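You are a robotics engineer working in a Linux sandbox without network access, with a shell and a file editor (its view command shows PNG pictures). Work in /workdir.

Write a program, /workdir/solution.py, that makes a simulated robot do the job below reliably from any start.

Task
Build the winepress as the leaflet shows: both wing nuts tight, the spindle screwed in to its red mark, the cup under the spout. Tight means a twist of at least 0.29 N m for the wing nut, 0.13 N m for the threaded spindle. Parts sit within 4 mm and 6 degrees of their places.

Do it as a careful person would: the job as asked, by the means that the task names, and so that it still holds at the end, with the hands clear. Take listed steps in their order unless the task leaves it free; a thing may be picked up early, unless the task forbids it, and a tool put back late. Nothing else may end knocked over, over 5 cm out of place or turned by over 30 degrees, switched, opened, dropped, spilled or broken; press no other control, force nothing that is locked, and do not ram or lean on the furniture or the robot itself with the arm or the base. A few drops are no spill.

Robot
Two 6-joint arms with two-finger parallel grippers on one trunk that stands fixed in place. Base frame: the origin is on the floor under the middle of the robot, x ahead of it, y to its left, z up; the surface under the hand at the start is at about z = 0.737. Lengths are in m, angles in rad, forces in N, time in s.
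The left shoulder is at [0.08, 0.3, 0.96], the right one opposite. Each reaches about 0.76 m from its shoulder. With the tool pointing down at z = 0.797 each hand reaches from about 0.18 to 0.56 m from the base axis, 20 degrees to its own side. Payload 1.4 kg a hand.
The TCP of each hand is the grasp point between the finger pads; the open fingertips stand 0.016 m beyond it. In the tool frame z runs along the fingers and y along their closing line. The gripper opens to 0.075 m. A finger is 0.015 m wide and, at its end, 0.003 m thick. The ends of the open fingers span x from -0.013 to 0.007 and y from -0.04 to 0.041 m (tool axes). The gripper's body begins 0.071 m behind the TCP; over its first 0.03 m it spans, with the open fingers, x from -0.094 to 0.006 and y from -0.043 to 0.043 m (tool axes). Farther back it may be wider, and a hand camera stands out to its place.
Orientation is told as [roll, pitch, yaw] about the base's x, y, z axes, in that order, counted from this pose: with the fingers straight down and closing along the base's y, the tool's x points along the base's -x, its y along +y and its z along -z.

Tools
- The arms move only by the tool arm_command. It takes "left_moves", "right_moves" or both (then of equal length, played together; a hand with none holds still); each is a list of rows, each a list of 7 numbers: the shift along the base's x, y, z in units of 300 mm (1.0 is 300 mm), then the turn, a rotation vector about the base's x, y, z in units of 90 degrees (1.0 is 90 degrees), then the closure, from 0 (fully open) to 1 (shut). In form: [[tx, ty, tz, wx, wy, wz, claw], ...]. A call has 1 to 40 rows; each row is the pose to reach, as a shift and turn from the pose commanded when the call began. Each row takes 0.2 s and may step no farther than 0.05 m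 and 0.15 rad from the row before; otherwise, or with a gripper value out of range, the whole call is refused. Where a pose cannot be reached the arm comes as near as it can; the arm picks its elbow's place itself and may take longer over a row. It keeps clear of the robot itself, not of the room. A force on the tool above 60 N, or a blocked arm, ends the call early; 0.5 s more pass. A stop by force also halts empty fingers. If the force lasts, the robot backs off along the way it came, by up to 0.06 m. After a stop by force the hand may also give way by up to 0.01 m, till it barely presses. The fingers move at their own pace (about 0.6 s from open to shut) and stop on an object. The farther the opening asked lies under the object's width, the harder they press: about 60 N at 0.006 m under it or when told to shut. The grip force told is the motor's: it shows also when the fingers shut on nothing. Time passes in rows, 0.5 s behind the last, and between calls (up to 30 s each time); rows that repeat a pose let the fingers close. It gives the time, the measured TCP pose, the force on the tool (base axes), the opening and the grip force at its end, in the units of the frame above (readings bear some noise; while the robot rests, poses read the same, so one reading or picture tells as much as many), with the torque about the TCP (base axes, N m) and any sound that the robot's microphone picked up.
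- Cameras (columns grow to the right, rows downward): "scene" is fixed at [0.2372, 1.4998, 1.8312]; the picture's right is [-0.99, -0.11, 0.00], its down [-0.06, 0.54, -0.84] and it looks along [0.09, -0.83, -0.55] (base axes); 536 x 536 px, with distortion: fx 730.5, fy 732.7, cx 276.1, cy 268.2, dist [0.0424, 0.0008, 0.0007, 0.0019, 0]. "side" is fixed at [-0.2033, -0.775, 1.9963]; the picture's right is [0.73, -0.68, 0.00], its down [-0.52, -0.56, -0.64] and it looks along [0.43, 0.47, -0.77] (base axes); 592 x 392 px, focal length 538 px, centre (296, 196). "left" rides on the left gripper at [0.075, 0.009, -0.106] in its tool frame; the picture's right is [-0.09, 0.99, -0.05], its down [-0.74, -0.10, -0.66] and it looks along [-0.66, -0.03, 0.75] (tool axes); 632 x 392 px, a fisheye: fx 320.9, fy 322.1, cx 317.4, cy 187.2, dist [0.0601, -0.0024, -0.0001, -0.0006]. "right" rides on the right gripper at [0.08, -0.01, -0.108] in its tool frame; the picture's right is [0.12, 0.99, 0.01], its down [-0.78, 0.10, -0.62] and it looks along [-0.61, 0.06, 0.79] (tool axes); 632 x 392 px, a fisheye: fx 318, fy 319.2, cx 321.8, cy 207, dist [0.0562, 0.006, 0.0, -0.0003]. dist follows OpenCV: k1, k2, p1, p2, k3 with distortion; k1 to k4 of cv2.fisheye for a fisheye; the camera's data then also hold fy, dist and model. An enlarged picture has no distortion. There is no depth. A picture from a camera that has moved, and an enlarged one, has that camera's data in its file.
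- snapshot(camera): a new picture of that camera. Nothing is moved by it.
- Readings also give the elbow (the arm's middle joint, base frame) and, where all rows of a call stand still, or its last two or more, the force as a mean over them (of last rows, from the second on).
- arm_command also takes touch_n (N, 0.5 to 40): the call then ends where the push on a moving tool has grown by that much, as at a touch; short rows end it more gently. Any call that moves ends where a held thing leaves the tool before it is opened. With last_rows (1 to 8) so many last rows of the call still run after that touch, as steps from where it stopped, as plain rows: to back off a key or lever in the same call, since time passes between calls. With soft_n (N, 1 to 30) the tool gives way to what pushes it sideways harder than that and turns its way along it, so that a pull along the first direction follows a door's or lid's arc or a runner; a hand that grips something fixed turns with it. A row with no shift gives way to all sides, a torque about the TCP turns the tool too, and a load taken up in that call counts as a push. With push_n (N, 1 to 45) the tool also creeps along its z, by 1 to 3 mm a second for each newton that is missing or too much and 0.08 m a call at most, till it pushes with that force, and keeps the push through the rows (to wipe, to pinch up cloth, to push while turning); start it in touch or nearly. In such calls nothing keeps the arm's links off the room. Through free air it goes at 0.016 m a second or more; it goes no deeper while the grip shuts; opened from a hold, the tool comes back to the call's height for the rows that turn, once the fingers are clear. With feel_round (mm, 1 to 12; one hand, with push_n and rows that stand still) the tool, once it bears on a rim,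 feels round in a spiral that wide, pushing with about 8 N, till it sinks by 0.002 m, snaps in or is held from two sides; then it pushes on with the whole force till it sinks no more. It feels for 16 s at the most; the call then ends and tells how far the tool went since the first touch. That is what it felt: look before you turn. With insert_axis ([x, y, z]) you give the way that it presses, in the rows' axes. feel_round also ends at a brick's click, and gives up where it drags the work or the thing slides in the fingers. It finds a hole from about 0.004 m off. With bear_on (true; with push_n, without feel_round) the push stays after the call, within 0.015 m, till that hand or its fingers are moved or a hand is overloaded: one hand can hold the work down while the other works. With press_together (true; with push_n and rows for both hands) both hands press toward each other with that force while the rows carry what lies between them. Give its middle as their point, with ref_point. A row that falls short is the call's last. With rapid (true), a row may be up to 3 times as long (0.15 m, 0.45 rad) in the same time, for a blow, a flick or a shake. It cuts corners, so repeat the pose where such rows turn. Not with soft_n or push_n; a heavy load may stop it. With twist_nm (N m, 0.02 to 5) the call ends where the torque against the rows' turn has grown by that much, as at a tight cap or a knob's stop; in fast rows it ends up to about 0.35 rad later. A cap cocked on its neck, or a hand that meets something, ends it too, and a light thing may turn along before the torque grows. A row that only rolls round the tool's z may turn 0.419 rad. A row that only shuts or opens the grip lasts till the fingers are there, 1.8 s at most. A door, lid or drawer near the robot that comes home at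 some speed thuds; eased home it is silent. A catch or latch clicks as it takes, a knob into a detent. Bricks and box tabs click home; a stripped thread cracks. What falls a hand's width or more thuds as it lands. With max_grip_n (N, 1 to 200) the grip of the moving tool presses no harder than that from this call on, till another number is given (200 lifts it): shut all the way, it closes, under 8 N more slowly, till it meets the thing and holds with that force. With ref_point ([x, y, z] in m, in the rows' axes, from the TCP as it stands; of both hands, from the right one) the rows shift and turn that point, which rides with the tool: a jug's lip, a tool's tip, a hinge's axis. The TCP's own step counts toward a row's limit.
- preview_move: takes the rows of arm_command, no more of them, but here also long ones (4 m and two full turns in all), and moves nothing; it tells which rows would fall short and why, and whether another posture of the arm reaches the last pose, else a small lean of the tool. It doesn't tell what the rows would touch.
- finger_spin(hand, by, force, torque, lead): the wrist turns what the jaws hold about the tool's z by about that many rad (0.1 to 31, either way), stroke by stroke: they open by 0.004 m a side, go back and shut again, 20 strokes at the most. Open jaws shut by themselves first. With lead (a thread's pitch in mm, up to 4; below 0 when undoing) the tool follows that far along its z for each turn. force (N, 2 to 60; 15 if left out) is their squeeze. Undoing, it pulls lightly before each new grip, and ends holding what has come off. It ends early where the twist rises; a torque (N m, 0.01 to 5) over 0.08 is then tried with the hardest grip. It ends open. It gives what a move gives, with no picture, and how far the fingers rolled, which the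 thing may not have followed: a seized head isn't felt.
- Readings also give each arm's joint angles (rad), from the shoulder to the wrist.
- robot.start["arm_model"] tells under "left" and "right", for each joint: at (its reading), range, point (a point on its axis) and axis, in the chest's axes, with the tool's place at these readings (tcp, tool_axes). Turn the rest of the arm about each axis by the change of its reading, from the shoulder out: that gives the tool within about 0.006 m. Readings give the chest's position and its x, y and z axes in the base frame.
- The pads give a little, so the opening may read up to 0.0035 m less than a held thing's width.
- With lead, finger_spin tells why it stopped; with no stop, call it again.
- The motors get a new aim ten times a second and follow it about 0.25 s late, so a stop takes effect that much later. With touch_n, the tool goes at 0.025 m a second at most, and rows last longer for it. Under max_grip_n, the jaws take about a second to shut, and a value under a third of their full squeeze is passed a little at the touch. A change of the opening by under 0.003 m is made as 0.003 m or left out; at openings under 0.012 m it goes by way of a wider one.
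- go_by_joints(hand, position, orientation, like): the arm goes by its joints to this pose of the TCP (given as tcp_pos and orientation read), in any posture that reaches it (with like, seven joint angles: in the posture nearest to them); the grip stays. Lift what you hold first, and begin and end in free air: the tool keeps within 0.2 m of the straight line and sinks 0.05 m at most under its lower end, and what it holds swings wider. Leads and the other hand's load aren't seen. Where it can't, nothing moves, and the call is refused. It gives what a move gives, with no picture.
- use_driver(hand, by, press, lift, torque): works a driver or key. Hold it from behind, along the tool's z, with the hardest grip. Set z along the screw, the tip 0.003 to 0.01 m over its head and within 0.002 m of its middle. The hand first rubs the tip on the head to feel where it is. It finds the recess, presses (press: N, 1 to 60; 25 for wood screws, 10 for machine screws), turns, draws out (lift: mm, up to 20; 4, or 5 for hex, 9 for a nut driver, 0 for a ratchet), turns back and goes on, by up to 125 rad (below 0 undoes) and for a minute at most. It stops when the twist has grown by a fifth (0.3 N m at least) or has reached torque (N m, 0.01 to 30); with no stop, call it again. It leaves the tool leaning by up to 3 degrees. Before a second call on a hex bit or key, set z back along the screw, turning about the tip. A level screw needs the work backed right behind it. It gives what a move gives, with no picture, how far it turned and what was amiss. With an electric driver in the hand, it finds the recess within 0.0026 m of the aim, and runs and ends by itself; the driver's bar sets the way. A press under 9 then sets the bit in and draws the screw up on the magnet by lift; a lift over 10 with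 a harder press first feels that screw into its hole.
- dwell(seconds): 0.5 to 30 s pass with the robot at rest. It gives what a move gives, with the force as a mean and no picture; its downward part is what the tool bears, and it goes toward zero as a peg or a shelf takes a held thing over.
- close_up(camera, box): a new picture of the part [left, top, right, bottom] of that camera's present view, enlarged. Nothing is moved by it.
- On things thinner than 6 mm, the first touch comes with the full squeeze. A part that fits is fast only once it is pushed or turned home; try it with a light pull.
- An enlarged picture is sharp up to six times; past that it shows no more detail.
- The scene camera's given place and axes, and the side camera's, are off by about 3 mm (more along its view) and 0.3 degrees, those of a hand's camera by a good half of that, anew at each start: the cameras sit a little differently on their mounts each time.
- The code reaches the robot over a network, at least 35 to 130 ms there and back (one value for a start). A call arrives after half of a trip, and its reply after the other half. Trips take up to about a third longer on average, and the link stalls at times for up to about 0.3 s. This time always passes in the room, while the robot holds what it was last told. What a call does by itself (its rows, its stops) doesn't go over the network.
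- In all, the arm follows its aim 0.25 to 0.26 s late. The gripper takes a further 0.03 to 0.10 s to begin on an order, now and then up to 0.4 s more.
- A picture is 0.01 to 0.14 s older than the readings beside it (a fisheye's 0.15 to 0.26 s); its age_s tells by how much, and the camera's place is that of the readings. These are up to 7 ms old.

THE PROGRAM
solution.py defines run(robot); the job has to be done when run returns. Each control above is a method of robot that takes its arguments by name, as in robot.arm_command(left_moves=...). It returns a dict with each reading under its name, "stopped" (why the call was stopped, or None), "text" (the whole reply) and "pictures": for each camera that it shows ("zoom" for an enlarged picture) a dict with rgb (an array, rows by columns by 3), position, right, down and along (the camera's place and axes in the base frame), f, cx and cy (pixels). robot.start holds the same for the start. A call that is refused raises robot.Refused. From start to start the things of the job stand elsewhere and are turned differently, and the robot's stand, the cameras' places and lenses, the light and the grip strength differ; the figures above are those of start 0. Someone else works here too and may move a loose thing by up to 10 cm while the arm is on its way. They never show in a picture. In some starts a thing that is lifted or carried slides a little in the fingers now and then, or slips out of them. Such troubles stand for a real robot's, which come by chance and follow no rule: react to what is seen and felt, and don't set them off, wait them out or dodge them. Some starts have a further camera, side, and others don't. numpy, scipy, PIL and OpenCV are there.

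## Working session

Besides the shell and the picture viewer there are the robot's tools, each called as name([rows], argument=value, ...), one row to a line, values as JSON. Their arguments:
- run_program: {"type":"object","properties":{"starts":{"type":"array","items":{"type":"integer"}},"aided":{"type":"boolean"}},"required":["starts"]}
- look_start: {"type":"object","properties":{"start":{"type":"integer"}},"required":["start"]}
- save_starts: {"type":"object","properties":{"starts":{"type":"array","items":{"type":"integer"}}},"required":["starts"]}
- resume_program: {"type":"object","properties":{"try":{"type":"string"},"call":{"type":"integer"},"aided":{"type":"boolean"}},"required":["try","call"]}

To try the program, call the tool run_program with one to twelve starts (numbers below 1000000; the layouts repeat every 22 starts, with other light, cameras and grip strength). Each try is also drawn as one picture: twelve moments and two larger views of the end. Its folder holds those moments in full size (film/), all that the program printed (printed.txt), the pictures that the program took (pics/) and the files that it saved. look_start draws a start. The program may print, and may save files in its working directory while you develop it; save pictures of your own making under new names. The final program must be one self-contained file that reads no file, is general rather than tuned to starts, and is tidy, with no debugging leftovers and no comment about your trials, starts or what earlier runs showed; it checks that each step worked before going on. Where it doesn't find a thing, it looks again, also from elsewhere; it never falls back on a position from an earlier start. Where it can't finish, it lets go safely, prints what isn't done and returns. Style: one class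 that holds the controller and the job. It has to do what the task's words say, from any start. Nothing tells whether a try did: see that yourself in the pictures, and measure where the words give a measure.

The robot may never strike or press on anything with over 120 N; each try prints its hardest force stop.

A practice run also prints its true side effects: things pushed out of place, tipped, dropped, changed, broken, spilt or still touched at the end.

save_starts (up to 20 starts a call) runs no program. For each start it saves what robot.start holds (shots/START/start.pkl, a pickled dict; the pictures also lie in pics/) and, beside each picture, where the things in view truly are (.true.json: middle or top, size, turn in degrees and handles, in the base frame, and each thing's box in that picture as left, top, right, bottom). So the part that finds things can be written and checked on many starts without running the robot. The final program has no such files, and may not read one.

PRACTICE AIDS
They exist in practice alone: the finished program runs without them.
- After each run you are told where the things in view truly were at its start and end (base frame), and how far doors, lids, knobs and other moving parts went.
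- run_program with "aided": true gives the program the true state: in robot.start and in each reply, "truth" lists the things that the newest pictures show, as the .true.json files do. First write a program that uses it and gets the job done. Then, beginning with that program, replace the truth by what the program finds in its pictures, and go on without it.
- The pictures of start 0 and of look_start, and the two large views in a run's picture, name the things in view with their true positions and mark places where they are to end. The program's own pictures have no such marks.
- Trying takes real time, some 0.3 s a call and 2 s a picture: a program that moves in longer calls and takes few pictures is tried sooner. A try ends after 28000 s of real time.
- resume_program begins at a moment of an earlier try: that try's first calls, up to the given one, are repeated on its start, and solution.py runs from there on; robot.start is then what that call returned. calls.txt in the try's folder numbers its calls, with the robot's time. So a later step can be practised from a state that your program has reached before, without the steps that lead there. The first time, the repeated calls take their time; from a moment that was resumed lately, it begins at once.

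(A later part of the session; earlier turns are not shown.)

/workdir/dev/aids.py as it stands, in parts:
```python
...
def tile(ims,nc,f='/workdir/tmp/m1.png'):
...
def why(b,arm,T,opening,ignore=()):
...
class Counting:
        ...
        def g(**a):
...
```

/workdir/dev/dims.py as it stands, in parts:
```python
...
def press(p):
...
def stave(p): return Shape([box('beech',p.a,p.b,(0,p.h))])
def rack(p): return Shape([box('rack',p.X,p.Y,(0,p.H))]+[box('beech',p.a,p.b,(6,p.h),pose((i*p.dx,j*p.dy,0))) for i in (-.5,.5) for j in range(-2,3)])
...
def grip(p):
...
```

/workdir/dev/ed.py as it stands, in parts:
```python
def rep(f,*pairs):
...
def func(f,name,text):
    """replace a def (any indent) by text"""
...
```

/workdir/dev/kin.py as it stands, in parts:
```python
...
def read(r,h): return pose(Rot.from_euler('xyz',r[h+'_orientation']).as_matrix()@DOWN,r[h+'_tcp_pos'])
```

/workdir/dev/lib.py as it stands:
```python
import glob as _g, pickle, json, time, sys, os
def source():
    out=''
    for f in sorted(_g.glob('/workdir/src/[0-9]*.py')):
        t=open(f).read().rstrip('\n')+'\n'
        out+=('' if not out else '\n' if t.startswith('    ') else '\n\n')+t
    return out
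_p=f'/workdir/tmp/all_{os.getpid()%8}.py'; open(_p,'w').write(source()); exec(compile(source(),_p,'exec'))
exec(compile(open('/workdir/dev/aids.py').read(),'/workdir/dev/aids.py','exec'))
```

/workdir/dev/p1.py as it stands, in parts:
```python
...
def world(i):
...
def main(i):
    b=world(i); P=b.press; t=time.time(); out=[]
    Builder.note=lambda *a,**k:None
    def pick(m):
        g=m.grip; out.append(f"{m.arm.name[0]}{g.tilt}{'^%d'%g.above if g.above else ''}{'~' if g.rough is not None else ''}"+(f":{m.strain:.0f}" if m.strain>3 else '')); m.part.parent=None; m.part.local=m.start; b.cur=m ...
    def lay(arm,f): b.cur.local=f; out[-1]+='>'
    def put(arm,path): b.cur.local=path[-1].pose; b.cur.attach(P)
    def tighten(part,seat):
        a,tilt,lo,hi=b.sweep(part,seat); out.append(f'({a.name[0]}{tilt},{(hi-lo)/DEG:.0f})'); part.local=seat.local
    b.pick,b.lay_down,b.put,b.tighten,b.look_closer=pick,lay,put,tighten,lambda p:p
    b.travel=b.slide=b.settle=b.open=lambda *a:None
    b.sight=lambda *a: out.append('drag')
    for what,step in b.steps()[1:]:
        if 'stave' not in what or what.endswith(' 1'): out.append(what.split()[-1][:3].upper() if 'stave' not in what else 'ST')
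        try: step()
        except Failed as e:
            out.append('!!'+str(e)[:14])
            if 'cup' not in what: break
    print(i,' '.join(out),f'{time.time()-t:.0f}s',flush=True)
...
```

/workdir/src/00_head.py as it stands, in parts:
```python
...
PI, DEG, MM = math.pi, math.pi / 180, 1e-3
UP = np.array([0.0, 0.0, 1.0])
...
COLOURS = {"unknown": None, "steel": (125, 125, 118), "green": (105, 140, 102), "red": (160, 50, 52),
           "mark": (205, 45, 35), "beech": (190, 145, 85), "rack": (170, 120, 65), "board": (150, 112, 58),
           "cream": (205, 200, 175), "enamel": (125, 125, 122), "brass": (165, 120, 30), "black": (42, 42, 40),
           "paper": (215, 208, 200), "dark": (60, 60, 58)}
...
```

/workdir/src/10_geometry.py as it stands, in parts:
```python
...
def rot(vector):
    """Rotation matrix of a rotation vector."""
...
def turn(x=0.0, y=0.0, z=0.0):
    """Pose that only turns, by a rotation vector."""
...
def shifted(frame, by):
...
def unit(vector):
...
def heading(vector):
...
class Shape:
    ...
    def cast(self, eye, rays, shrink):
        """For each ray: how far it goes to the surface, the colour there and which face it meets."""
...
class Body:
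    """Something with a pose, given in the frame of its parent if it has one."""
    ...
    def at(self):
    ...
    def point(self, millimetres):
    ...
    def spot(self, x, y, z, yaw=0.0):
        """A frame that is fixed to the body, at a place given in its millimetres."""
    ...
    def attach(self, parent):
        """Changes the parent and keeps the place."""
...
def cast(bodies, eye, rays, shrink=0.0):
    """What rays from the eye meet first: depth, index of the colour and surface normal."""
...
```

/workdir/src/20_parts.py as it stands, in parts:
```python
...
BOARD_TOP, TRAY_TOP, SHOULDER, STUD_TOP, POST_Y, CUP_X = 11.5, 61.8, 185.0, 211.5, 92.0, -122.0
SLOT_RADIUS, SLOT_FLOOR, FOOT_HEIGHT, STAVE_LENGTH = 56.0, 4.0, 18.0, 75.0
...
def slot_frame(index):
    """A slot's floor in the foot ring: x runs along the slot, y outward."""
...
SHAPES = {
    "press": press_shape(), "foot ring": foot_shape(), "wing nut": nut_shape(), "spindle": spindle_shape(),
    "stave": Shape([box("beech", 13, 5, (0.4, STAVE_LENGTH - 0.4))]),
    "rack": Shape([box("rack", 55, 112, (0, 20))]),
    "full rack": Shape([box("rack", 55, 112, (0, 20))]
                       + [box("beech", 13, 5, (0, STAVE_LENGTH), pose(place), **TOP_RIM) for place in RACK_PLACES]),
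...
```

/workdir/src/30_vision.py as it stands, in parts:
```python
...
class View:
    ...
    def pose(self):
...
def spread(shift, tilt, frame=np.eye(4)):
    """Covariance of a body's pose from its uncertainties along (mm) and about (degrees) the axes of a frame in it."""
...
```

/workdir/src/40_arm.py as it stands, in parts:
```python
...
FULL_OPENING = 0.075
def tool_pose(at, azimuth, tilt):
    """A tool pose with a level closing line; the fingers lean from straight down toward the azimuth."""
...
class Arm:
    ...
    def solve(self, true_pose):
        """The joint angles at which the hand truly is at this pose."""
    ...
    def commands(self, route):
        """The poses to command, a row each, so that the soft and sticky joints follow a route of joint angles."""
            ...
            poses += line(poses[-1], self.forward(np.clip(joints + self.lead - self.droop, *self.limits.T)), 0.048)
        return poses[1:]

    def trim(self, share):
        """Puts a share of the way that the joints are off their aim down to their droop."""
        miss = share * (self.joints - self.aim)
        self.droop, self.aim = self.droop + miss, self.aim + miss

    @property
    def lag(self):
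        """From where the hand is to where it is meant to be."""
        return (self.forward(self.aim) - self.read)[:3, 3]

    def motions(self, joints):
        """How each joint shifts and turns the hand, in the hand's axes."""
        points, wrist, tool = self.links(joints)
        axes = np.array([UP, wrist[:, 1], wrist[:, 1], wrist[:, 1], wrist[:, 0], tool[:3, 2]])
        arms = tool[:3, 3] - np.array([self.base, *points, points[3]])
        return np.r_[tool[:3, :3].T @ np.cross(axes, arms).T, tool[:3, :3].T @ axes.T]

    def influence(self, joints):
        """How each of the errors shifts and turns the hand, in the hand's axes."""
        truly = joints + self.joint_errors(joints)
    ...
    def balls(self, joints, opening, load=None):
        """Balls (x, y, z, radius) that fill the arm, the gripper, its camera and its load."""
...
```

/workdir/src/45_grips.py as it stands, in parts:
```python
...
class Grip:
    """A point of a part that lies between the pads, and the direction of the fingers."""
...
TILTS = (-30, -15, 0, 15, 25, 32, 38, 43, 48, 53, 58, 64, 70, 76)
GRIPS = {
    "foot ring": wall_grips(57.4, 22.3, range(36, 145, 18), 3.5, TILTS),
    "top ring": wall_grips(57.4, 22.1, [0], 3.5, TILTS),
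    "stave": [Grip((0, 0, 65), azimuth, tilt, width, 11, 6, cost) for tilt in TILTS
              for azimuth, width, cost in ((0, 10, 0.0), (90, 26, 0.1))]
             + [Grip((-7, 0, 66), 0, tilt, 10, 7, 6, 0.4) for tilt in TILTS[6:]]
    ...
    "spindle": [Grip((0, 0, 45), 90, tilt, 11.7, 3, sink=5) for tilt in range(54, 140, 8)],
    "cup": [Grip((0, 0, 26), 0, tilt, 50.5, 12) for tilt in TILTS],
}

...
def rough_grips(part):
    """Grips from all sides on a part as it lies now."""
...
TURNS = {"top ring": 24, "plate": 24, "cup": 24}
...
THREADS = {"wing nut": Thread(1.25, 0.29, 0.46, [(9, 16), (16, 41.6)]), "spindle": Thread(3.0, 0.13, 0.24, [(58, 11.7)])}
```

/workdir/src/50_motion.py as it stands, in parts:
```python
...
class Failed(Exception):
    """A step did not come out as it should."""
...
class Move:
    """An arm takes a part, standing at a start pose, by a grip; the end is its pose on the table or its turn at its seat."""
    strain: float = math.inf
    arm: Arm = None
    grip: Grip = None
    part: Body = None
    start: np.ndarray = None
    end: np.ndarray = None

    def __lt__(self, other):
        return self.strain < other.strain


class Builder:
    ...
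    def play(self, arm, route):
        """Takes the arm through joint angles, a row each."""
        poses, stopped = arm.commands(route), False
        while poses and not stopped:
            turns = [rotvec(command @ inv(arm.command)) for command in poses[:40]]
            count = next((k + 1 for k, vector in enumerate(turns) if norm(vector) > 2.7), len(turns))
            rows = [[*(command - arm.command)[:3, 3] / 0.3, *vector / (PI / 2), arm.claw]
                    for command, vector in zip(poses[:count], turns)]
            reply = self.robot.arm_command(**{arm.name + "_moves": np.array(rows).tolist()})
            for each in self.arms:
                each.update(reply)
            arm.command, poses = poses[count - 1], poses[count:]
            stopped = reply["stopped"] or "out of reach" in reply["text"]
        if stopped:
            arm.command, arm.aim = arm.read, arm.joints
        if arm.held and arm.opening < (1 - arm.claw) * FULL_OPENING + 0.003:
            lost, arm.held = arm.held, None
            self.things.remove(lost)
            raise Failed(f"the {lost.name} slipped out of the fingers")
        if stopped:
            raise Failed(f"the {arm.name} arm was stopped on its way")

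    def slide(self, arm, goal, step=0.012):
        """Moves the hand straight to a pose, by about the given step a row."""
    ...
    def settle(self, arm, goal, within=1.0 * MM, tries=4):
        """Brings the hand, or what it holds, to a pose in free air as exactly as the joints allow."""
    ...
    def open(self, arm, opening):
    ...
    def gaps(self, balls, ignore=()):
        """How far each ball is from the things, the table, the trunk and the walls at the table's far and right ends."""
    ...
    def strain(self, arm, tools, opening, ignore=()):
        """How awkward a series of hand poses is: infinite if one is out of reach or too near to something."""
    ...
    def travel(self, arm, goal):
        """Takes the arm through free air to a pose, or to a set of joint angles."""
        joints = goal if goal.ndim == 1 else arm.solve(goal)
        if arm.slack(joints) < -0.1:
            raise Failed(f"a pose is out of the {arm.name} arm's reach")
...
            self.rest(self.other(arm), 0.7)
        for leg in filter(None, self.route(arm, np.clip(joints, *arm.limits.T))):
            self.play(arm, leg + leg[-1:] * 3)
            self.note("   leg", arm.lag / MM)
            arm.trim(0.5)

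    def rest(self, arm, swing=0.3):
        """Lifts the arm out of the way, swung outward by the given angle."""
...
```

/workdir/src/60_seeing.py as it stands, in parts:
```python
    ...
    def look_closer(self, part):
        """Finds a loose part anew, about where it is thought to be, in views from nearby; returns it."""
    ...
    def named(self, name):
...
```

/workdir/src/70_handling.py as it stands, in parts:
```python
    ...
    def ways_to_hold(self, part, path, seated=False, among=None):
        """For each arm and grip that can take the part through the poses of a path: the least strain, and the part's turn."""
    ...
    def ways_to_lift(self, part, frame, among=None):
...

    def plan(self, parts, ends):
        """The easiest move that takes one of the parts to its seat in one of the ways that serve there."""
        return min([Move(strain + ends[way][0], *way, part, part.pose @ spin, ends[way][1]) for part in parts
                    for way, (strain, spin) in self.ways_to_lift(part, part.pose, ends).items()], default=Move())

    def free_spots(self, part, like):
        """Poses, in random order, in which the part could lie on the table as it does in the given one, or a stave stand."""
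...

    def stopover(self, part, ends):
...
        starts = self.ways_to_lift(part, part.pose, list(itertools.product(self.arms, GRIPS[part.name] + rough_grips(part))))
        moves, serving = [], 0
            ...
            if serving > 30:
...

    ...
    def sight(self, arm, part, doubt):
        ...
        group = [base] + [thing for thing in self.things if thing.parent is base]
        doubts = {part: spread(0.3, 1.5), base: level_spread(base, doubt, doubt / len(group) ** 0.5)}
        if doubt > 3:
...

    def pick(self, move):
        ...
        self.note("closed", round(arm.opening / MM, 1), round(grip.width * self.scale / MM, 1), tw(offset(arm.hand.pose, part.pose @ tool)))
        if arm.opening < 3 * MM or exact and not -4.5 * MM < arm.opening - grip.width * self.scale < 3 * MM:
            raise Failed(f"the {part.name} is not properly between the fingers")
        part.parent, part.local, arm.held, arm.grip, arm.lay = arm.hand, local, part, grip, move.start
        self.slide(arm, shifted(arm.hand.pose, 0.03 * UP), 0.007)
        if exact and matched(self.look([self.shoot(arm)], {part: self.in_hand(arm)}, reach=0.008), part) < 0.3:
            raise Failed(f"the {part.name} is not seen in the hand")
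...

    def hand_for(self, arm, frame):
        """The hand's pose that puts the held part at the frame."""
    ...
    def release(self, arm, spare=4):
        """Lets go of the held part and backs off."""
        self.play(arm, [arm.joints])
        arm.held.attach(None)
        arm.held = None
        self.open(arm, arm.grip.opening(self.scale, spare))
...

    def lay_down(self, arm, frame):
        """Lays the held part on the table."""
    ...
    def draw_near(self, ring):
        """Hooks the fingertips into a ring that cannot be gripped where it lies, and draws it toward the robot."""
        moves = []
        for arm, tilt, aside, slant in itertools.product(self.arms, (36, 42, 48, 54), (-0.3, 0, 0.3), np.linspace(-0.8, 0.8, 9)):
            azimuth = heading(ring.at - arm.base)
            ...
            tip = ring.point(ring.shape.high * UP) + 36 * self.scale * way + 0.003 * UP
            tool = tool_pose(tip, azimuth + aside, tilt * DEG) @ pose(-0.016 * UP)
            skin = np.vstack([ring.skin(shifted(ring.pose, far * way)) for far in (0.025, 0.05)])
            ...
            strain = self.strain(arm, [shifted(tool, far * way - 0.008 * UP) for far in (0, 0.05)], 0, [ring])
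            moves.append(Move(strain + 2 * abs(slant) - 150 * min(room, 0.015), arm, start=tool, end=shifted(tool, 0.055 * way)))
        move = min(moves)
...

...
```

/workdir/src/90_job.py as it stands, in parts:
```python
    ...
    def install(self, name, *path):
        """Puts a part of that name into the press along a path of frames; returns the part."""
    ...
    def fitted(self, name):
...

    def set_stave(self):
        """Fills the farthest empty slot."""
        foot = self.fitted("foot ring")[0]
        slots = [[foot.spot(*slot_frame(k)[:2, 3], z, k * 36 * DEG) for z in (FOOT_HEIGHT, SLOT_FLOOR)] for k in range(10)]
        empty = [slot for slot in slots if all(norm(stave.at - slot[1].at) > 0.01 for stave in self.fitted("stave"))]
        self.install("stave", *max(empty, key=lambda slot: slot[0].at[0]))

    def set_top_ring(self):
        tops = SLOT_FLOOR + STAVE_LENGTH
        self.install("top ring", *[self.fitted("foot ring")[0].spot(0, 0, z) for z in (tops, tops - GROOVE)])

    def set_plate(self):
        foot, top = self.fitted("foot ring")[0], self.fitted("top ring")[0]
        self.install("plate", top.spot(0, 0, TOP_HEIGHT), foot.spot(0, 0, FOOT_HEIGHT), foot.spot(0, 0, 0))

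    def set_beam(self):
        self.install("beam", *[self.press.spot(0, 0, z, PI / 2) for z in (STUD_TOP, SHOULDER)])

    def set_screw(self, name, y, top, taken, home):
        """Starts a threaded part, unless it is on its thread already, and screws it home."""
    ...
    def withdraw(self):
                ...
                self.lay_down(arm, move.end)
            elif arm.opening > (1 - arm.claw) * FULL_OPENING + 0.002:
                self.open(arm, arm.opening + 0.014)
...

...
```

```bash
cd /workdir && cat >> dev/aids.py <<'EOF'
def topview(b,extra=(),px=420):
    X,Y=np.meshgrid(np.linspace(.95,.15,int(.8*px)),np.linspace(.65,-.7,int(1.35*px)),indexing='ij'); P=np.c_[X.ravel(),Y.ravel(),0*X.ravel()+.75]; e=np.array([.5,0,20.])
    d,c,n=cast(b.scene+[b.trunk]+list(extra),e,unit(P-e)); C=np.array([x or (255,255,255) for x in COLOURS.values()],np.uint8)
    return C[c].reshape(*X.shape,3)
EOF
cat > tmp/a.py <<'EOF'
sys_argv=None
exec(open('/workdir/dev/p1.py').read())
ims=[]
for i in (0,3,4,9):
    b=world(i); ims.append(topview(b)); P=b.press; f=b.named('foot ring')[0]
    path=[P.spot(0,0,z,PI/2) for z in (STUD_TOP,TRAY_TOP)]
    ends=b.ways_to_hold(f,[shifted(path[0].pose,.01*UP),path[1].pose],True)
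    print(i,P.at,[(a.name[0],g.azimuth,g.tilt,round(s,1).item()) for (a,g),(s,_) in ends.items() if g.tilt<60])
    if i>3:
      for arm in b.arms:
        az=heading(f.at-arm.base); way=-rot(az*UP)[:,0]
        if norm((f.at-arm.base)[:2])<.8:
          for t in (42,48,54,60):
            tool=tool_pose(f.point((0,0,13))+36*b.scale*way,az,t*DEG)@pose(-.016*UP); print(t,why(b,arm,tool,0,[f]),'|',why(b,arm,shifted(tool,.05*way),0,[f]))
tile(ims,2)
EOF
python3 tmp/a.py
```

```text
0 [ 0.52 -0.06  0.74] [('l', 180, 38, 2.1), ('l', 180, 43, 0.9), ('l', 180, 48, 1.2), ('l', 198, 38, 0.8), ('l', 198, 43, 0.7), ('l', 198, 48, 0.8), ('l', 216, 38, 0.8), ('l', 216, 43, 0.6), ('l', 216, 48, 0.6), ('l', 216, 53, 0.5), ('l', 216, 58, 0.5), ('l', 234, 43, 0.8), ('l', 234, 48, 0.6), ('l', 234, 53, 0.6), ('l', 234, 58, 0.7), ('r', -54, 32, 0.7), ('r', -54, 38, 0.5), ('r', -54, 43, 0.5), ('r', -54, 48, 0.5), ('r', -54, 53, 0.5), ('r', -54, 58, 0.5), ('r', -36, 25, 0.7), ('r', -36, 32, 0.5), ('r', -36, 38, 0.5), ('r', -36, 43, 0.5), ('r', -36, 48, 0.5), ('r', -36, 53, 0.5), ('r', -36, 58, 0.5), ('r', -18, 25, 0.8), ('r', -18, 32, 0.6), ('r', -18, 38, 0.6), ('r', -18, 43, 0.7), ('r', -18, 48, 1.2), ('r', 0, 25, 1.9), ('r', 0, 32, 1.3), ('r', 234, 32, 0.9), ('r', 234, 38, 0.7), ('r', 234, 43, 0.7), ('r', 234, 48, 0.7), ('r', 234, 53, 0.7), ('r', 234, 58, 0.7), ('r', 54, -30, 1.3), ('r', 54, -15, 2.5)]
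3 [ 0.61 -0.1   0.74] [('l', 216, 58, 0.7), ('l', 234, 58, 1.7), ('r', -54, 32, 1.2), ('r', -54, 38, 0.5), ('r', -54, 43, 0.5), ('r', -54, 48, 0.4), ('r', -54, 53, 0.4), ('r', -54, 58, 0.4), ('r', -36, 32, 0.8), ('r', -36, 38, 0.5), ('r', -36, 43, 0.5), ('r', -36, 48, 0.5), ('r', -36, 53, 0.5), ('r', -36, 58, 0.5), ('r', -18, 38, 0.6), ('r', -18, 43, 1.1), ('r', 234, 38, 0.7), ('r', 234, 43, 0.6), ('r', 234, 48, 0.6), ('r', 234, 53, 0.6), ('r', 234, 58, 0.7)]
4 [ 0.6  -0.01  0.73] [('l', 198, 43, 0.7), ('l', 198, 48, 0.8), ('l', 216, 43, 0.6), ('l', 216, 48, 0.5), ('l', 216, 53, 0.5), ('l', 216, 58, 0.5), ('l', 234, 43, 1.3), ('l', 234, 48, 0.6), ('l', 234, 53, 0.5), ('l', 234, 58, 0.5), ('r', -54, 43, 0.6), ('r', -54, 48, 0.5), ('r', -54, 53, 0.5), ('r', -54, 58, 0.5), ('r', -36, 43, 0.6), ('r', -36, 48, 0.5), ('r', -36, 53, 0.5), ('r', -36, 58, 0.5), ('r', -18, 43, 1.5), ('r', 234, 53, 0.9), ('r', 234, 58, 0.8)]
42 slack -0.30 gap 21.2/20 ball [ 110.   -7. -136.] beam | slack 0.54 gap 21.1/20 ball [  92.   -7. -120.] beam
48 slack -0.07 gap 4.2/20 ball [  92.   -7. -120.] beam | slack 0.76 gap 4.2/20 ball [  92.   -7. -120.] beam
54 slack 0.42 gap -6.8/20 ball [  92.   -7. -120.] beam | slack 0.92 gap -5.2/20 ball [  92.   -7. -120.] beam
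60 slack 0.62 gap -16.5/20 ball [  92.   -7. -120.] table | slack 0.93 gap -16.5/20 ball [  92.   -7. -120.] table
9 [0.56 0.01 0.73] [('l', -54, 58, 2.0), ('l', 180, 38, 1.5), ('l', 198, 38, 0.6), ('l', 198, 43, 0.5), ('l', 198, 48, 0.8), ('l', 216, 38, 0.6), ('l', 216, 43, 0.5), ('l', 216, 48, 0.5), ('l', 216, 53, 0.5), ('l', 216, 58, 0.5), ('l', 234, 38, 0.9), ('l', 234, 43, 0.6), ('l', 234, 48, 0.5), ('l', 234, 53, 0.5), ('l', 234, 58, 0.5), ('r', -54, 38, 1.1), ('r', -54, 43, 0.6), ('r', -54, 48, 0.5), ('r', -54, 53, 0.5), ('r', -54, 58, 0.5), ('r', -36, 38, 0.7), ('r', -36, 43, 0.6), ('r', -36, 48, 0.5), ('r', -36, 53, 0.5), ('r', -36, 58, 0.5), ('r', -18, 38, 1.1), ('r', -18, 43, 0.6), ('r', -18, 48, 1.2), ('r', 234, 48, 1.1), ('r', 234, 53, 0.8), ('r', 234, 58, 1.1), ('r', 54, -30, 1.7)]
42 slack -0.30 gap 31.8/20 ball [ -66.   -0. -220.] press | slack 0.53 gap 21.7/20 ball [  86.   -7. -115.] beam
48 slack -0.13 gap 19.9/20 ball [  86.   -7. -115.] table | slack 0.76 gap 15.1/20 ball [  86.   -7. -115.] beam
54 slack 0.42 gap 3.6/20 ball [  86.   -7. -115.] table | slack 0.92 gap 3.6/20 ball [  86.   -7. -115.] table
60 slack 0.63 gap -12.7/20 ball [  86.   -7. -115.] table | slack 0.95 gap -12.7/20 ball [  86.   -7. -115.] table
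```

View /workdir/tmp/m1.png

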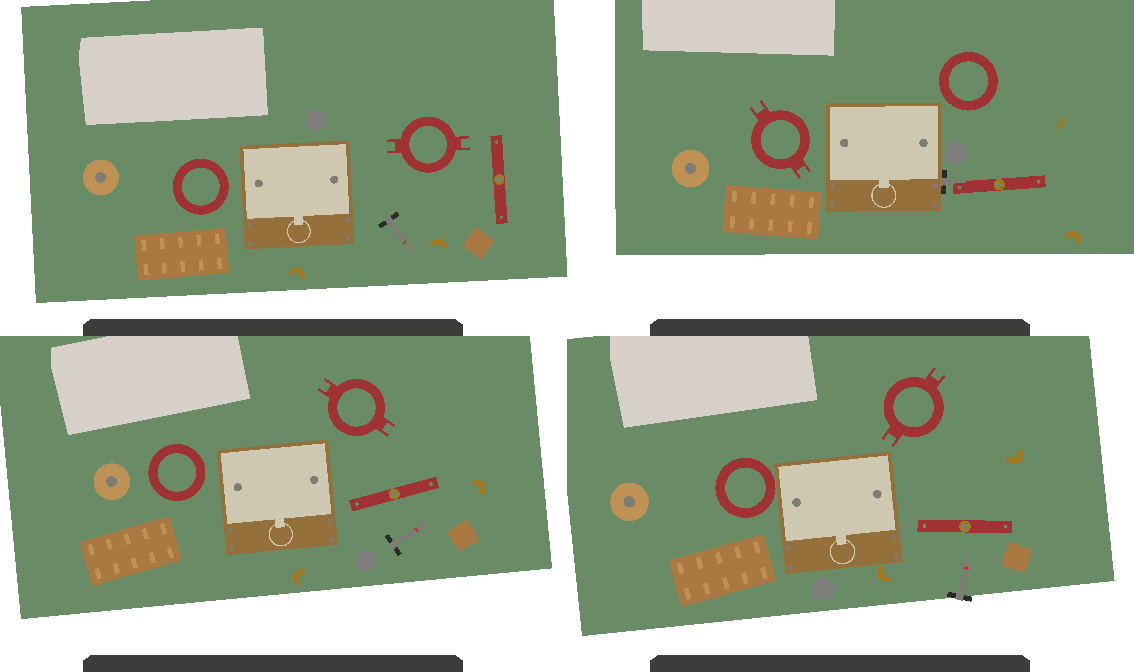

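run_program(starts=[17,14,15,16])

```text
start 17: the program ran to its end; ended at 68 s after 28 calls; force stops 0; side effects: none; picture: runs/034_start17/film.png
truly, at the start (base frame, m): slotted foot ring middle [0.641, -0.329, 0.747], turned -149.0 degrees; beech stave middle [0.364, 0.352, 0.784], turned 175.0 degrees; beech stave middle [0.36, 0.304, 0.784], turned 175.0 degrees; beech stave middle [0.356, 0.256, 0.784], turned -7.0 degrees; beech stave middle [0.352, 0.207, 0.784], turned 175.0 degrees; beech stave middle [0.348, 0.159, 0.784], turned 175.0 degrees; beech stave middle [0.429, 0.347, 0.784], turned 175.0 degrees; beech stave middle [0.425, 0.299, 0.784], turned 175.0 degrees; beech stave middle [0.421, 0.25, 0.784], turned 175.0 degrees; beech stave middle [0.417, 0.202, 0.784], turned 175.0 degrees; beech stave middle [0.413, 0.153, 0.784], turned 176.0 degrees; grooved top ring middle [0.607, 0.171, 0.746], turned 39.0 degrees; pressing plate middle [0.533, 0.406, 0.77], turned 59.0 degrees; cross beam middle [0.491, -0.358, 0.75], turned -97.0 degrees; juice cup middle [0.725, -0.144, 0.76], turned -112.0 degrees; wing nut middle [0.446, -0.243, 0.744], turned -5.0 degrees
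truly, at the end (base frame, m): slotted foot ring middle [0.641, -0.329, 0.747], turned -149.0 degrees; beech stave middle [0.364, 0.352, 0.784], turned 175.0 degrees; beech stave middle [0.36, 0.304, 0.784], turned 175.0 degrees; beech stave middle [0.356, 0.256, 0.784], turned -7.0 degrees; beech stave middle [0.352, 0.207, 0.784], turned 175.0 degrees; beech stave middle [0.348, 0.159, 0.784], turned 175.0 degrees; beech stave middle [0.429, 0.347, 0.784], turned 175.0 degrees; beech stave middle [0.425, 0.299, 0.784], turned 175.0 degrees; beech stave middle [0.421, 0.25, 0.784], turned 175.0 degrees; beech stave middle [0.417, 0.202, 0.784], turned 175.0 degrees; beech stave middle [0.413, 0.153, 0.784], turned 176.0 degrees; grooved top ring middle [0.607, 0.171, 0.746], turned 39.0 degrees; pressing plate middle [0.533, 0.406, 0.77], turned 59.0 degrees; cross beam middle [0.491, -0.358, 0.75], turned -97.0 degrees; juice cup middle [0.725, -0.144, 0.76], turned -112.0 degrees; wing nut middle [0.446, -0.243, 0.744], turned -5.0 degrees
last: take the hands clear real 106

start 14: the program ran to its end; ended at 66 s after 28 calls; force stops 0; side effects: none; picture: runs/034_start14/film.png
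truly, at the start (base frame, m): slotted foot ring middle [0.743, -0.318, 0.749], turned -99.0 degrees; beech stave middle [0.409, 0.316, 0.783], turned -179.0 degrees; beech stave middle [0.41, 0.272, 0.783], turned -179.0 degrees; beech stave middle [0.411, 0.228, 0.783], turned -179.0 degrees; beech stave middle [0.412, 0.185, 0.783], turned 3.0 degrees; beech stave middle [0.413, 0.141, 0.783], turned -179.0 degrees; beech stave middle [0.467, 0.318, 0.783], turned -179.0 degrees; beech stave middle [0.468, 0.274, 0.783], turned -179.0 degrees; beech stave middle [0.469, 0.23, 0.783], turned -179.0 degrees; beech stave middle [0.47, 0.186, 0.783], turned -179.0 degrees; beech stave middle [0.471, 0.142, 0.783], turned -179.0 degrees; grooved top ring middle [0.66, 0.094, 0.748], turned 96.0 degrees; pressing plate middle [0.632, 0.297, 0.769], turned 87.0 degrees; cross beam middle [0.383, -0.402, 0.752], turned -11.0 degrees; juice cup middle [0.429, -0.349, 0.761], turned 64.0 degrees; wing nut middle [0.295, -0.25, 0.747], turned -134.0 degrees
truly, at the end (base frame, m): slotted foot ring middle [0.743, -0.318, 0.749], turned -99.0 degrees; beech stave middle [0.409, 0.316, 0.783], turned -179.0 degrees; beech stave middle [0.41, 0.272, 0.783], turned -179.0 degrees; beech stave middle [0.411, 0.228, 0.783], turned -179.0 degrees; beech stave middle [0.412, 0.185, 0.783], turned 3.0 degrees; beech stave middle [0.413, 0.141, 0.783], turned -179.0 degrees; beech stave middle [0.467, 0.318, 0.783], turned -179.0 degrees; beech stave middle [0.468, 0.274, 0.783], turned -179.0 degrees; beech stave middle [0.469, 0.23, 0.783], turned -179.0 degrees; beech stave middle [0.47, 0.186, 0.783], turned -179.0 degrees; beech stave middle [0.471, 0.142, 0.783], turned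 -179.0 degrees; grooved top ring middle [0.66, 0.094, 0.748], turned 96.0 degrees; pressing plate middle [0.632, 0.297, 0.769], turned 87.0 degrees; cross beam middle [0.383, -0.402, 0.752], turned -11.0 degrees; juice cup middle [0.429, -0.349, 0.761], turned 64.0 degrees; wing nut middle [0.295, -0.25, 0.747], turned -134.0 degrees
last: take the hands clear real 107

start 15: the program ran to its end; ended at 65 s after 28 calls; force stops 0; side effects: none; picture: runs/034_start15/film.png
truly, at the start (base frame, m): slotted foot ring middle [0.577, -0.518, 0.752], turned -175.0 degrees; beech stave middle [0.464, 0.234, 0.789], turned 166.0 degrees; beech stave middle [0.453, 0.188, 0.789], turned 166.0 degrees; beech stave middle [0.441, 0.142, 0.789], turned 166.0 degrees; beech stave middle [0.43, 0.096, 0.789], turned 166.0 degrees; beech stave middle [0.419, 0.05, 0.789], turned 166.0 degrees; beech stave middle [0.525, 0.219, 0.789], turned 166.0 degrees; beech stave middle [0.514, 0.173, 0.789], turned 166.0 degrees; beech stave middle [0.503, 0.127, 0.789], turned 166.0 degrees; beech stave middle [0.491, 0.081, 0.789], turned 166.0 degrees; beech stave middle [0.48, 0.035, 0.789], turned 166.0 degrees; grooved top ring middle [0.641, 0.045, 0.751], turned 169.0 degrees; pressing plate middle [0.616, 0.175, 0.775], turned -23.0 degrees; cross beam middle [0.718, -0.381, 0.756], turned 2.0 degrees; juice cup middle [0.428, -0.417, 0.765], turned 39.0 degrees; wing nut middle [0.575, -0.344, 0.751], turned 29.0 degrees
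truly, at the end (base frame, m): slotted foot ring middle [0.577, -0.518, 0.752], turned -175.0 degrees; beech stave middle [0.464, 0.234, 0.789], turned 166.0 degrees; beech stave middle [0.453, 0.188, 0.789], turned 166.0 degrees; beech stave middle [0.441, 0.142, 0.789], turned 166.0 degrees; beech stave middle [0.43, 0.096, 0.789], turned 166.0 degrees; beech stave middle [0.419, 0.05, 0.789], turned 166.0 degrees; beech stave middle [0.525, 0.219, 0.789], turned 166.0 degrees; beech stave middle [0.514, 0.173, 0.789], turned 166.0 degrees; beech stave middle [0.503, 0.127, 0.789], turned 166.0 degrees; beech stave middle [0.491, 0.081, 0.789], turned 166.0 degrees; beech stave middle [0.48, 0.035, 0.789], turned 166.0 degrees; grooved top ring middle [0.641, 0.045, 0.751], turned 169.0 degrees; pressing plate middle [0.616, 0.175, 0.775], turned -23.0 degrees; cross beam middle [0.718, -0.381, 0.756], turned 2.0 degrees; juice cup middle [0.428, -0.417, 0.765], turned 39.0 degrees; wing nut middle [0.575, -0.344, 0.751], turned 29.0 degrees
last: take the hands clear real 104

start 16: the program ran to its end; ended at 64 s after 28 calls; force stops 0; side effects: none; picture: runs/034_start16/film.png
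truly, at the start (base frame, m): slotted foot ring middle [0.655, -0.335, 0.751], turned -30.0 degrees; beech stave middle [0.398, 0.289, 0.786], turned 6.0 degrees; beech stave middle [0.402, 0.242, 0.786], turned -176.0 degrees; beech stave middle [0.405, 0.196, 0.786], turned -176.0 degrees; beech stave middle [0.409, 0.149, 0.786], turned -176.0 degrees; beech stave middle [0.412, 0.103, 0.786], turned -176.0 degrees; beech stave middle [0.46, 0.293, 0.786], turned -176.0 degrees; beech stave middle [0.464, 0.247, 0.786], turned 2.0 degrees; beech stave middle [0.467, 0.2, 0.786], turned -176.0 degrees; beech stave middle [0.471, 0.154, 0.786], turned -176.0 degrees; beech stave middle [0.474, 0.107, 0.786], turned -176.0 degrees; grooved top ring middle [0.625, 0.13, 0.749], turned -25.0 degrees; pressing plate middle [0.684, 0.338, 0.772], turned 153.0 degrees; cross beam middle [0.48, -0.404, 0.754], turned -87.0 degrees; juice cup middle [0.338, -0.158, 0.763], turned 9.0 degrees; wing nut middle [0.361, -0.371, 0.748], turned -34.0 degrees
truly, at the end (base frame, m): slotted foot ring middle [0.655, -0.335, 0.751], turned -30.0 degrees; beech stave middle [0.398, 0.289, 0.786], turned 6.0 degrees; beech stave middle [0.402, 0.242, 0.786], turned -176.0 degrees; beech stave middle [0.405, 0.196, 0.786], turned -176.0 degrees; beech stave middle [0.409, 0.149, 0.786], turned -176.0 degrees; beech stave middle [0.412, 0.103, 0.786], turned -176.0 degrees; beech stave middle [0.46, 0.293, 0.786], turned -176.0 degrees; beech stave middle [0.464, 0.247, 0.786], turned 2.0 degrees; beech stave middle [0.467, 0.2, 0.786], turned -176.0 degrees; beech stave middle [0.471, 0.154, 0.786], turned -176.0 degrees; beech stave middle [0.474, 0.107, 0.786], turned -176.0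 degrees; grooved top ring middle [0.625, 0.13, 0.749], turned -25.0 degrees; pressing plate middle [0.684, 0.338, 0.772], turned 153.0 degrees; cross beam middle [0.48, -0.404, 0.754], turned -87.0 degrees; juice cup middle [0.338, -0.158, 0.763], turned 9.0 degrees; wing nut middle [0.361, -0.371, 0.748], turned -34.0 degrees
last: take the hands clear real 105
```

```bash
cd /workdir && for i in 14 15 16 17; do cp $(ls runs/034_start$i/cp_*.pkl | sort -V | head -1) state/survey$i.pkl; grep -v '   leg' runs/034_start$i/log.txt | sed 's/\[0[^]]*\]//g' | cut -c1-330 | head -3; done
```

```text
press 10  0.981
full rack 1.45 0 ; leaflet 1.04 0 ; foot ring 1.33 0 ; top ring 1.56 0 ; beam 1.26 0 ; plate 1.28 0 ; block 1.33 0 ; cup 1.11 0.55 ; wing nut 1.38 0 ; wing nut 1.41 0 ; spindle 1.13 0.72 ; ## find the parts real 90: call 26 t=37.8
## take the hands clear real 107: call 28 t=66.0
press 10  1.057
full rack 1.23 0 ; leaflet 0.71 0.44 ; foot ring 1.42 0 ; top ring 1.61 0 ; beam 1.43 0 ; plate 1.23 0.71 ; block 1.51 0 ; cup 1.17 0.75 ; wing nut 1.46 0 ; wing nut 1.46 0 ; spindle 1.18 0.88 ; ## find the parts real 88: call 26 t=37.5
## take the hands clear real 104: call 28 t=64.7
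press 10  1.036
full rack 1.42 0 ; leaflet 1.26 0 ; foot ring 1.35 0 ; top ring 1.6 0 ; beam 1.43 0 ; plate 1.35 0 ; block 1.44 0 ; cup 1.39 0 ; wing nut 1.47 0 ; wing nut 1.24 0 ; spindle 1.13 0 ; ## find the parts real 89: call 26 t=37.3
## take the hands clear real 105: call 28 t=64.2
press 10  1.084
full rack 1.42 0 ; leaflet 0.97 0.51 ; foot ring 1.29 0.94 ; top ring 1.55 0 ; beam 1.4 0 ; plate 1.33 0 ; block 1.35 0 ; cup 1.15 0.78 ; wing nut 1.28 0 ; wing nut 1.29 0.89 ; spindle 0.8 0.8 ; ## find the parts real 89: call 26 t=38.5
## take the hands clear real 106: call 28 t=68.4
```

```bash
cd /workdir && cat > tmp/a.py <<'EOF'
exec(open('/workdir/dev/p1.py').read())
for i in (0,17):
    b=world(i); P=b.press; c=b.named('cup')[0]; s=b.scale
    b.things=[t for t in b.things if t.name in('press','rack','leaflet','block','cup')]
    add=lambda n,sp: b.things.append(Body(n,SHAPES[n],sp.local,P,s))
    add('foot ring',P.spot(0,0,TRAY_TOP,PI/2)); add('top ring',P.spot(0,0,TRAY_TOP+70)); add('top ring',P.spot(0,0,TRAY_TOP+40));add('beam',P.spot(0,0,SHOULDER,PI/2)); add('spindle',P.spot(0,0,SHOULDER))
    for y in (92,-92): add('wing nut',P.spot(0,y,199))
    arm=b.arms[1]; R=[]; rng=np.random.default_rng(0)
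    for k in range(30000):
        az,t,lean=rng.uniform(-180,180),rng.uniform(-10,60),rng.uniform(-50,50)
        A=rot(az*DEG*UP); side=rng.choice([-1,1])
        T=pose(c.at+s*(A@[0,side*25,35]),A@rot([lean*DEG,0,0]))@tool_pose((0,0,0),0,t*DEG)@pose(-.011*UP)
        st=b.strain(arm,[T,shifted(T,.025*UP)],0.022,[c])
        if st<4: R.append((abs(lean),az,t,lean,side,st))
    R=np.array(sorted(R)); print(i,len(R)); print(R[[0,2,5,10,20,40],1:].round(0).tolist() if len(R)>40 else R)
EOF
python3 tmp/a.py
```

```text
0 73
[[41.0, 46.0, -0.0, -1.0, 1.0], [59.0, 55.0, -1.0, -1.0, 1.0], [43.0, 50.0, 4.0, -1.0, 1.0], [39.0, 49.0, 7.0, -1.0, 1.0], [28.0, 48.0, 12.0, -1.0, 1.0], [50.0, 53.0, 24.0, 1.0, 1.0]]
17 92
[[39.0, 57.0, -0.0, -1.0, 1.0], [41.0, 58.0, -1.0, -1.0, 1.0], [39.0, 52.0, -2.0, -1.0, 2.0], [28.0, 51.0, 5.0, -1.0, 1.0], [24.0, 60.0, 9.0, -1.0, 1.0], [19.0, 51.0, 19.0, -1.0, 1.0]]
```

```bash
cd /workdir && sed -i 's/rng.uniform(-180,180),rng.uniform(-10,60),rng.uniform(-50,50)/rng.uniform(-40,100),rng.uniform(30,76),0/; s/side\*25,35/0,34/; s/-.011\*UP/-.009*UP/; s/0.022,\[c\]/0.06,[c]/; s/30000/3000/; s/R.append((abs(lean)/R.append((st/' tmp/a.py && python3 tmp/a.py
```

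```text
0 0
[]
17 0
[]
```

```bash
cd /workdir && cat > tmp/e.py <<'EOF'
exec(open('/workdir/dev/ed.py').read())
rep('src/45_grips.py','''50.5, 12) for tilt in TILTS],''','''50.5, 12) for tilt in TILTS]
           + [Grip((0, y, 35), 0, tilt, 2.2, 6, cost=0.6) for y in (24.8, -24.8) for tilt in TILTS[5:12]],''')
rep('src/50_motion.py','''        poses, stopped = arm.commands(route), False
''','''        poses, stopped = arm.commands(route), ""
''','''stopped = reply["stopped"] or "out of reach" in reply["text"]''','''stopped = reply["text"] if reply["stopped"] or "out of reach" in reply["text"] else ""''',
'''        if arm.held and arm.opening < (1 - arm.claw) * FULL_OPENING + 0.003:''','''        if arm.held and ("left the tool" in stopped or arm.grip.width > 5 and not arm.grips):''',
'''        if self.other(arm).apart(arm.balls(joints, arm.opening)) < 0.07:''','''        if not self.other(arm).held and self.other(arm).apart(arm.balls(joints, arm.opening)) < 0.07:''',
'''    end: np.ndarray = None
''','''    end: np.ndarray = None
    then: "Move" = None  # the other arm's move, if it takes the part over in the air
''','the end is its pose on the table or its turn at its seat.','the end is its next pose, or its turn at its seat.')
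rep('src/40_arm.py','''    @property
    def lag''','''    @property
    def grips(self):
        """Whether something keeps the jaws from closing as far as they are told."""
        return self.opening > (1 - self.claw) * FULL_OPENING + 0.003

    @property
    def lag''')
rep('src/90_job.py','elif arm.opening > (1 - arm.claw) * FULL_OPENING + 0.002:','elif arm.grips:')
func('src/70_handling.py','stopover','''
    def some(self, ways):
        """A few of the ways to hold a part, drawn by lot; the easier ones more often."""
        return sorted(ways, key=lambda way: ways[way][0] ** 2 * self.random.random())[:6]

    def stopover(self, part, starts, ends):
        """A move that lays the part down elsewhere; at best where it can be taken up in one of the ways of the ends."""
        moves, serving = [], 0
        for spot in itertools.islice(self.free_spots(part, part.pose), 1200 // TURNS.get(part.name, 2)):
            onward = [strain + ends[way][0] for way, (strain, _) in self.ways_to_lift(part, spot, self.some(ends)).items()]
            for way, (strain, spin) in self.ways_to_lift(part, spot, self.some(starts) * bool(onward or not serving)).items():
                cost = strain + starts[way][0] + min(onward, default=20) + 2 * norm(spot[:3, 3] - part.at)
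                moves.append(Move(cost, *way, part, part.pose @ starts[way][1], spot @ spin))
                serving += bool(onward)
            if serving > 40:
                break
        return min(moves, default=Move())

    def handover(self, part, starts, ends):
        """A move that holds the part up for the other arm to take it over in one of the ways of the ends."""
        moves = []
        for _ in range(800 // TURNS.get(part.name, 2)):
            spot = pose(self.random.uniform((0.35, -0.3, 0.9), (0.6, 0.3, 1.05))) @ turn(z=self.random.uniform(0, 2 * PI))
            skin = part.skin(spot)
            if self.gaps(np.c_[skin, 0 * skin[:, 0]], [part]).min() < 0.04:
                continue
            gives, takes = [self.ways_to_lift(part, spot, self.some(ways)) for ways in (starts, ends)]
            for give, take in itertools.product(gives, takes):
                first, second = [way[0].solve(spot @ ways[way][1] @ way[1].tool(self.scale)) for way, ways in ((give, gives), (take, takes))]
                apart = give[0].apart(take[0].balls(second, 0.04), first) if give[0] is not take[0] else 0
                if apart > 0.035:
                    cost = starts[give][0] + gives[give][0] + takes[take][0] + ends[take][0] + 0.1 / apart
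                    then = Move(cost, *take, part, spot @ takes[take][1], ends[take][1])
                    moves.append(Move(cost, *give, part, part.pose @ starts[give][1], spot @ gives[give][1], then))
        return min(moves, default=Move())

    def detour(self, part, ends):
        """The easiest move after which a part that cannot go straight to its seat can be held anew."""
        starts = self.ways_to_lift(part, part.pose, list(itertools.product(self.arms, GRIPS[part.name] + rough_grips(part))))
        if not (starts and ends):
            return Move()
        move = self.stopover(part, starts, ends)
        return min(move, self.handover(part, starts, ends)) if move.strain > 6 and "ring" in part.name else move
''')
rep('src/70_handling.py','''    def plan(self''','''    def ways_to_seat(self, part, path):
        return self.ways_to_hold(part, [shifted(path[0].pose, 0.01 * UP), path[-1].pose], True)

    def plan(self''','''        if arm.opening < 3 * MM or exact and not -4.5 * MM < arm.opening - grip.width * self.scale < 3 * MM:''',
'''        if not (-4.5 * MM < arm.opening - grip.width * self.scale < 3 * MM if exact else arm.grips):''',
'''        self.slide(arm, shifted(arm.hand.pose, 0.03 * UP), 0.007)
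''','''        if self.other(arm).held:
            self.release(self.other(arm), 8)
            self.rest(self.other(arm))
        self.slide(arm, shifted(arm.hand.pose, 0.03 * UP), 0.007)
''','''        arm.held.attach(None)
''','''        if arm.held.parent is arm.hand:
            arm.held.attach(None)
''','doubt / len(group) ** 0.5)}','doubt / len(group) ** 0.5, 2 if aloft else 0.2)}','''        doubts = {part: spread(0.3''','''        aloft = base.at[2] > self.press.at[2] + 0.03
        doubts = {part: spread(0.3''',
'''        for arm, tilt, aside, slant in itertools.product(self.arms, (36, 42, 48, 54), (-0.3, 0, 0.3), np.linspace(-0.8, 0.8, 9)):''',
'''        for arm, tilt, roll, slant in itertools.product(self.arms, range(36, 61, 4), (-1, -0.5, 0, 0.5, 1), np.linspace(-0.8, 0.8, 9)):''',
'''tool_pose(tip, azimuth + aside, tilt * DEG) @ pose(-0.016 * UP)''','''tool_pose(tip, azimuth, tilt * DEG) @ pose(-0.016 * UP) @ turn(z=roll)''',
'strain + 2 * abs(slant) -','strain + 2 * abs(slant) + 0.03 * tilt -')
func('src/70_handling.py','fetch','''
    def loose(self, name):
        """The parts of that name that are next in line: strays before those in the rack."""
        parts = [part for part in self.named(name) if part.parent is not self.press]
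        if not parts:
            raise Failed(f"no {name} is found")
        return [part for part in parts if part.parent is None] or parts

    def fetch(self, name, path):
        """Takes up a part in a way that serves for its path into the press, if need be by way of other places."""
        parts = self.loose(name)
        ends = self.ways_to_seat(parts[0], path)
        if name in THREADS:
            parts = [self.look_closer(self.plan(parts, ends).part or parts[0])]
        for stops in range(5):
            move, detour = self.plan(parts, ends), Move()
            if move.strain > 3.5 + 3 * stops:
                detour = next((each for each in (self.detour(part, ends) for part in parts) if each.arm), detour)
            self.note("plan", name, *[f"{m.strain:.1f} {m.arm.name} {m.grip.azimuth} {m.grip.tilt} {m.grip.above};" if m.arm else "-;" for m in (move, detour)])
            if move < detour:
                self.pick(move)
                return move
            if detour.then:
                self.pick(detour)
                self.travel(detour.arm, self.hand_for(detour.arm, detour.end))
                self.settle(detour.arm, self.hand_for(detour.arm, detour.end), 2 * MM, 2)
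                self.pick(detour.then)
                return detour.then
            if detour.arm:
                self.pick(detour)
                self.lay_down(detour.arm, detour.end)
            elif ends and "ring" in name:
                self.draw_near(parts[0])
            else:
                break
            parts = [self.look_closer(detour.part or parts[0])]
        raise Failed(f"no way to take the {name} to its place")
''')
func('src/90_job.py','set_stave','''
    def set_stave(self):
        """Fills the farthest empty slot; if that takes a grip for which the rack leaves no room, by way of another slot."""
        foot, staves = self.fitted("foot ring")[0], self.loose("stave")
        slots = [[foot.spot(*slot_frame(k)[:2, 3], z, k * 36 * DEG) for z in (FOOT_HEIGHT, SLOT_FLOOR)] for k in range(10)]
        empty = [slot for slot in slots if all(norm(stave.at - slot[1].at) > 0.01 for stave in self.fitted("stave"))]
        *others, slot = sorted(empty, key=lambda slot: slot[0].at[0])
        ends = self.ways_to_seat(staves[0], slot)
        least, relay = self.plan(staves, ends).strain, None
        for other in others * (least > 3.5):
            onward = self.ways_to_lift(staves[0], other[1].pose, ends)
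            if onward:
                strain = (min(onward[way][0] + ends[way][0] for way in onward)
                          + self.plan(staves, self.ways_to_seat(staves[0], other)).strain)
                least, relay = (strain, other) if strain < least else (least, relay)
        if relay:
            self.install("stave", *relay).attach(None)
        self.install("stave", *slot)
''')
rep('src/90_job.py','others * (least > 3.5)','others * bool(least > 3.5)')
rep('dev/p1.py',"    b.sight=","    b.hand_for=lambda *a: out.append('=') if out[-1]!='=' else None\n    b.sight=")
EOF
python3 tmp/e.py
bash tmp/both.sh dev/p1.py "0 1 2 3 4 5 6 14 15" "7 8 9 10 11 12 13 16 17"
```

```text
0 RIN r38 ST r48 r32 r64^8 l32 r76 l43 l76 l48 l48 r43^8 l38^8 r64^8 RIN l43 PLA l38 BEA r48 NUT r18~:4> r80 (l70,130) NUT r96 (r62,130) SPI r86 (r62,130) CUP !!no way to take 19s
1 RIN drag r43:3> r48 ST r58 r64^8 l58^8 l76:3 l48 r76 l48 l58 l43^8 l48 l53 RIN l43 PLA l48^6 BEA r53 NUT l144:3> l88 (l70,125) NUT r18~:4> r96 (r70,130) SPI r86 (l78,120) CUP l43 13s
2 RIN l48 ST r53 r58^8 r64^8 l48 l76 r76:3 l48 l58 l48^8 l43 l48 RIN r48 PLA l48^6 BEA r43 NUT r72 (l78,130) NUT r0~:3> r88 (r62,130) SPI r134> r86 (r70,130) CUP r43 12s
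3 RIN l38:22> l38:21> l38:21> l38:21> l38:21> !!no way to take 20s
4 RIN drag drag r43 ST l58 l53^8 l48 r64^8 r76 r76:3 l53 l48 l48 l38^8 l43 RIN l43 PLA l43^6 BEA r48 NUT r32~:5> r88 (l70,130) NUT l144:3> r96 (r70,130) SPI r32~> r70 (r86,130) CUP r43 15s
5 RIN l43:3> l38 ST l64 l58^8 l43^8 l76:3 l48 r76 l48 l48 r64 l32 l32 RIN r43 PLA l32 BEA r43 NUT r72 (l62,130) NUT r96 (r62,130) SPI r18~:3> r86 (l70,130) CUP r43 13s
6 RIN r48 ST r58 r64^8 r64^8 l58 r76 l53 l76 l64 l58 l48 l38^8 l48 RIN l48 PLA l48^14:3 BEA r53 NUT r64 (l78,130) NUT r120> r88 (r70,130) SPI l134:3> l94 (r78,130) CUP r43 12s
14 RIN r48 ST r48 r64^8 r48^8 r76:3 l53 r76 l53 l58 r64 l48 l48 RIN l48 PLA l48^14:3 BEA r38 NUT r0~:4> l96 (l78,130) NUT r40~:4> r88 (r62,130) SPI r32~:3> r62 (r54,130) CUP r38 13s
15 RIN r43 ST r48 r58^8 r58^8 l76 r76 r53 l76:3 r53^8 l64 r58^8 RIN l43:6 = r53:6 PLA l43:4> r48^6 BEA r53> r48 NUT r40~:6> r64 (l86,110) NUT r96 (r62,130) SPI r32~:3> r94 (r78,130) CUP r38 20s
7 RIN r43:4> r48 ST l38 l43^8 l32 l48 r76 l32 l76 l48 l48 l32 l25 l25 RIN l38 PLA l25 BEA l48 NUT l96 (l62,130) NUT r32~:3> r88 (r78,130) SPI r18~:3> r86 (l62,130) CUP l38 16s
8 RIN r48 ST l53 l48^8 r64^8 l48 r76 l43 l76 l48 l48 l38 l48^8 l38 RIN l48 PLA l43^6 BEA r53 NUT r0~:5> l88 (l62,130) NUT r18~:3> r88 (r78,130) SPI r18~> r70 (l78,120) CUP r43 15s
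9 RIN drag r48:4> r43 ST r58 l53^8 r64^8 l48 r76 l38 l76 l48 l48 l38 l25^8 l25 RIN l38 PLA l38^6 BEA r48 NUT r18~:4> l88 (l62,130) NUT r40~:4> r96 (r70,130) SPI r0~> r86 (l78,130) CUP r43 17s
10 RIN l53:5> l53 ST l58 l53 r64^8 l64^8 l76 l48 r76 l53 l58 r64 l48 l38^8 RIN r43 PLA l48^14:3 BEA r48 NUT l72 (l78,130) NUT r120> r88 (r78,130) SPI r86 (l86,130) CUP r43 11s
11 RIN r43> r43 ST r43 r32 r64^8 r48 r76 l43 l76 l53 l48 r25 l38^8 r64^8 RIN l48 PLA l43^14 BEA r48 NUT l96 (l70,130) NUT r112:3> r88 (r62,130) SPI r70 (r62,130) CUP r38 17s
12 RIN l43 ST l38 l32^8 l25 l48^8:4 r53^8 l43^8 l-30 l25 l0 l25^8 RIN r43 PLA l32 BEA r38 NUT r88:4 (l62,130) NUT r0~:3> r72 (r54,130) SPI r86 (r54,130) CUP r-15 17s
13 RIN r43 ST r48 l32 r25 l32 l76 l25 r76 l48 l58^8:3 l0 l25 l25 RIN l38 PLA l32 BEA r48 NUT r64 (l62,130) NUT r18~:3> r80 (r62,130) SPI r86 (r62,130) CUP r43 16s
16 RIN r43 ST r38 r64^8 r43^8 l76 r76 l48 l58 r53 l48 l43 RIN l43 PLA l43^6 BEA r38 NUT r144:4> r80 (l70,130) NUT r104:3> r88 (r54,130) SPI r0~:3> r62 (r54,130) CUP r38 13s
17 RIN r43 ST r48 r53^8 r58^8 l48 r76 l43 l76 l53 l48 l38 l32^8 l38 RIN l43 PLA l43^6 BEA r43 NUT l40~:5> l88 (l62,130) NUT !!no way to take 13s
```

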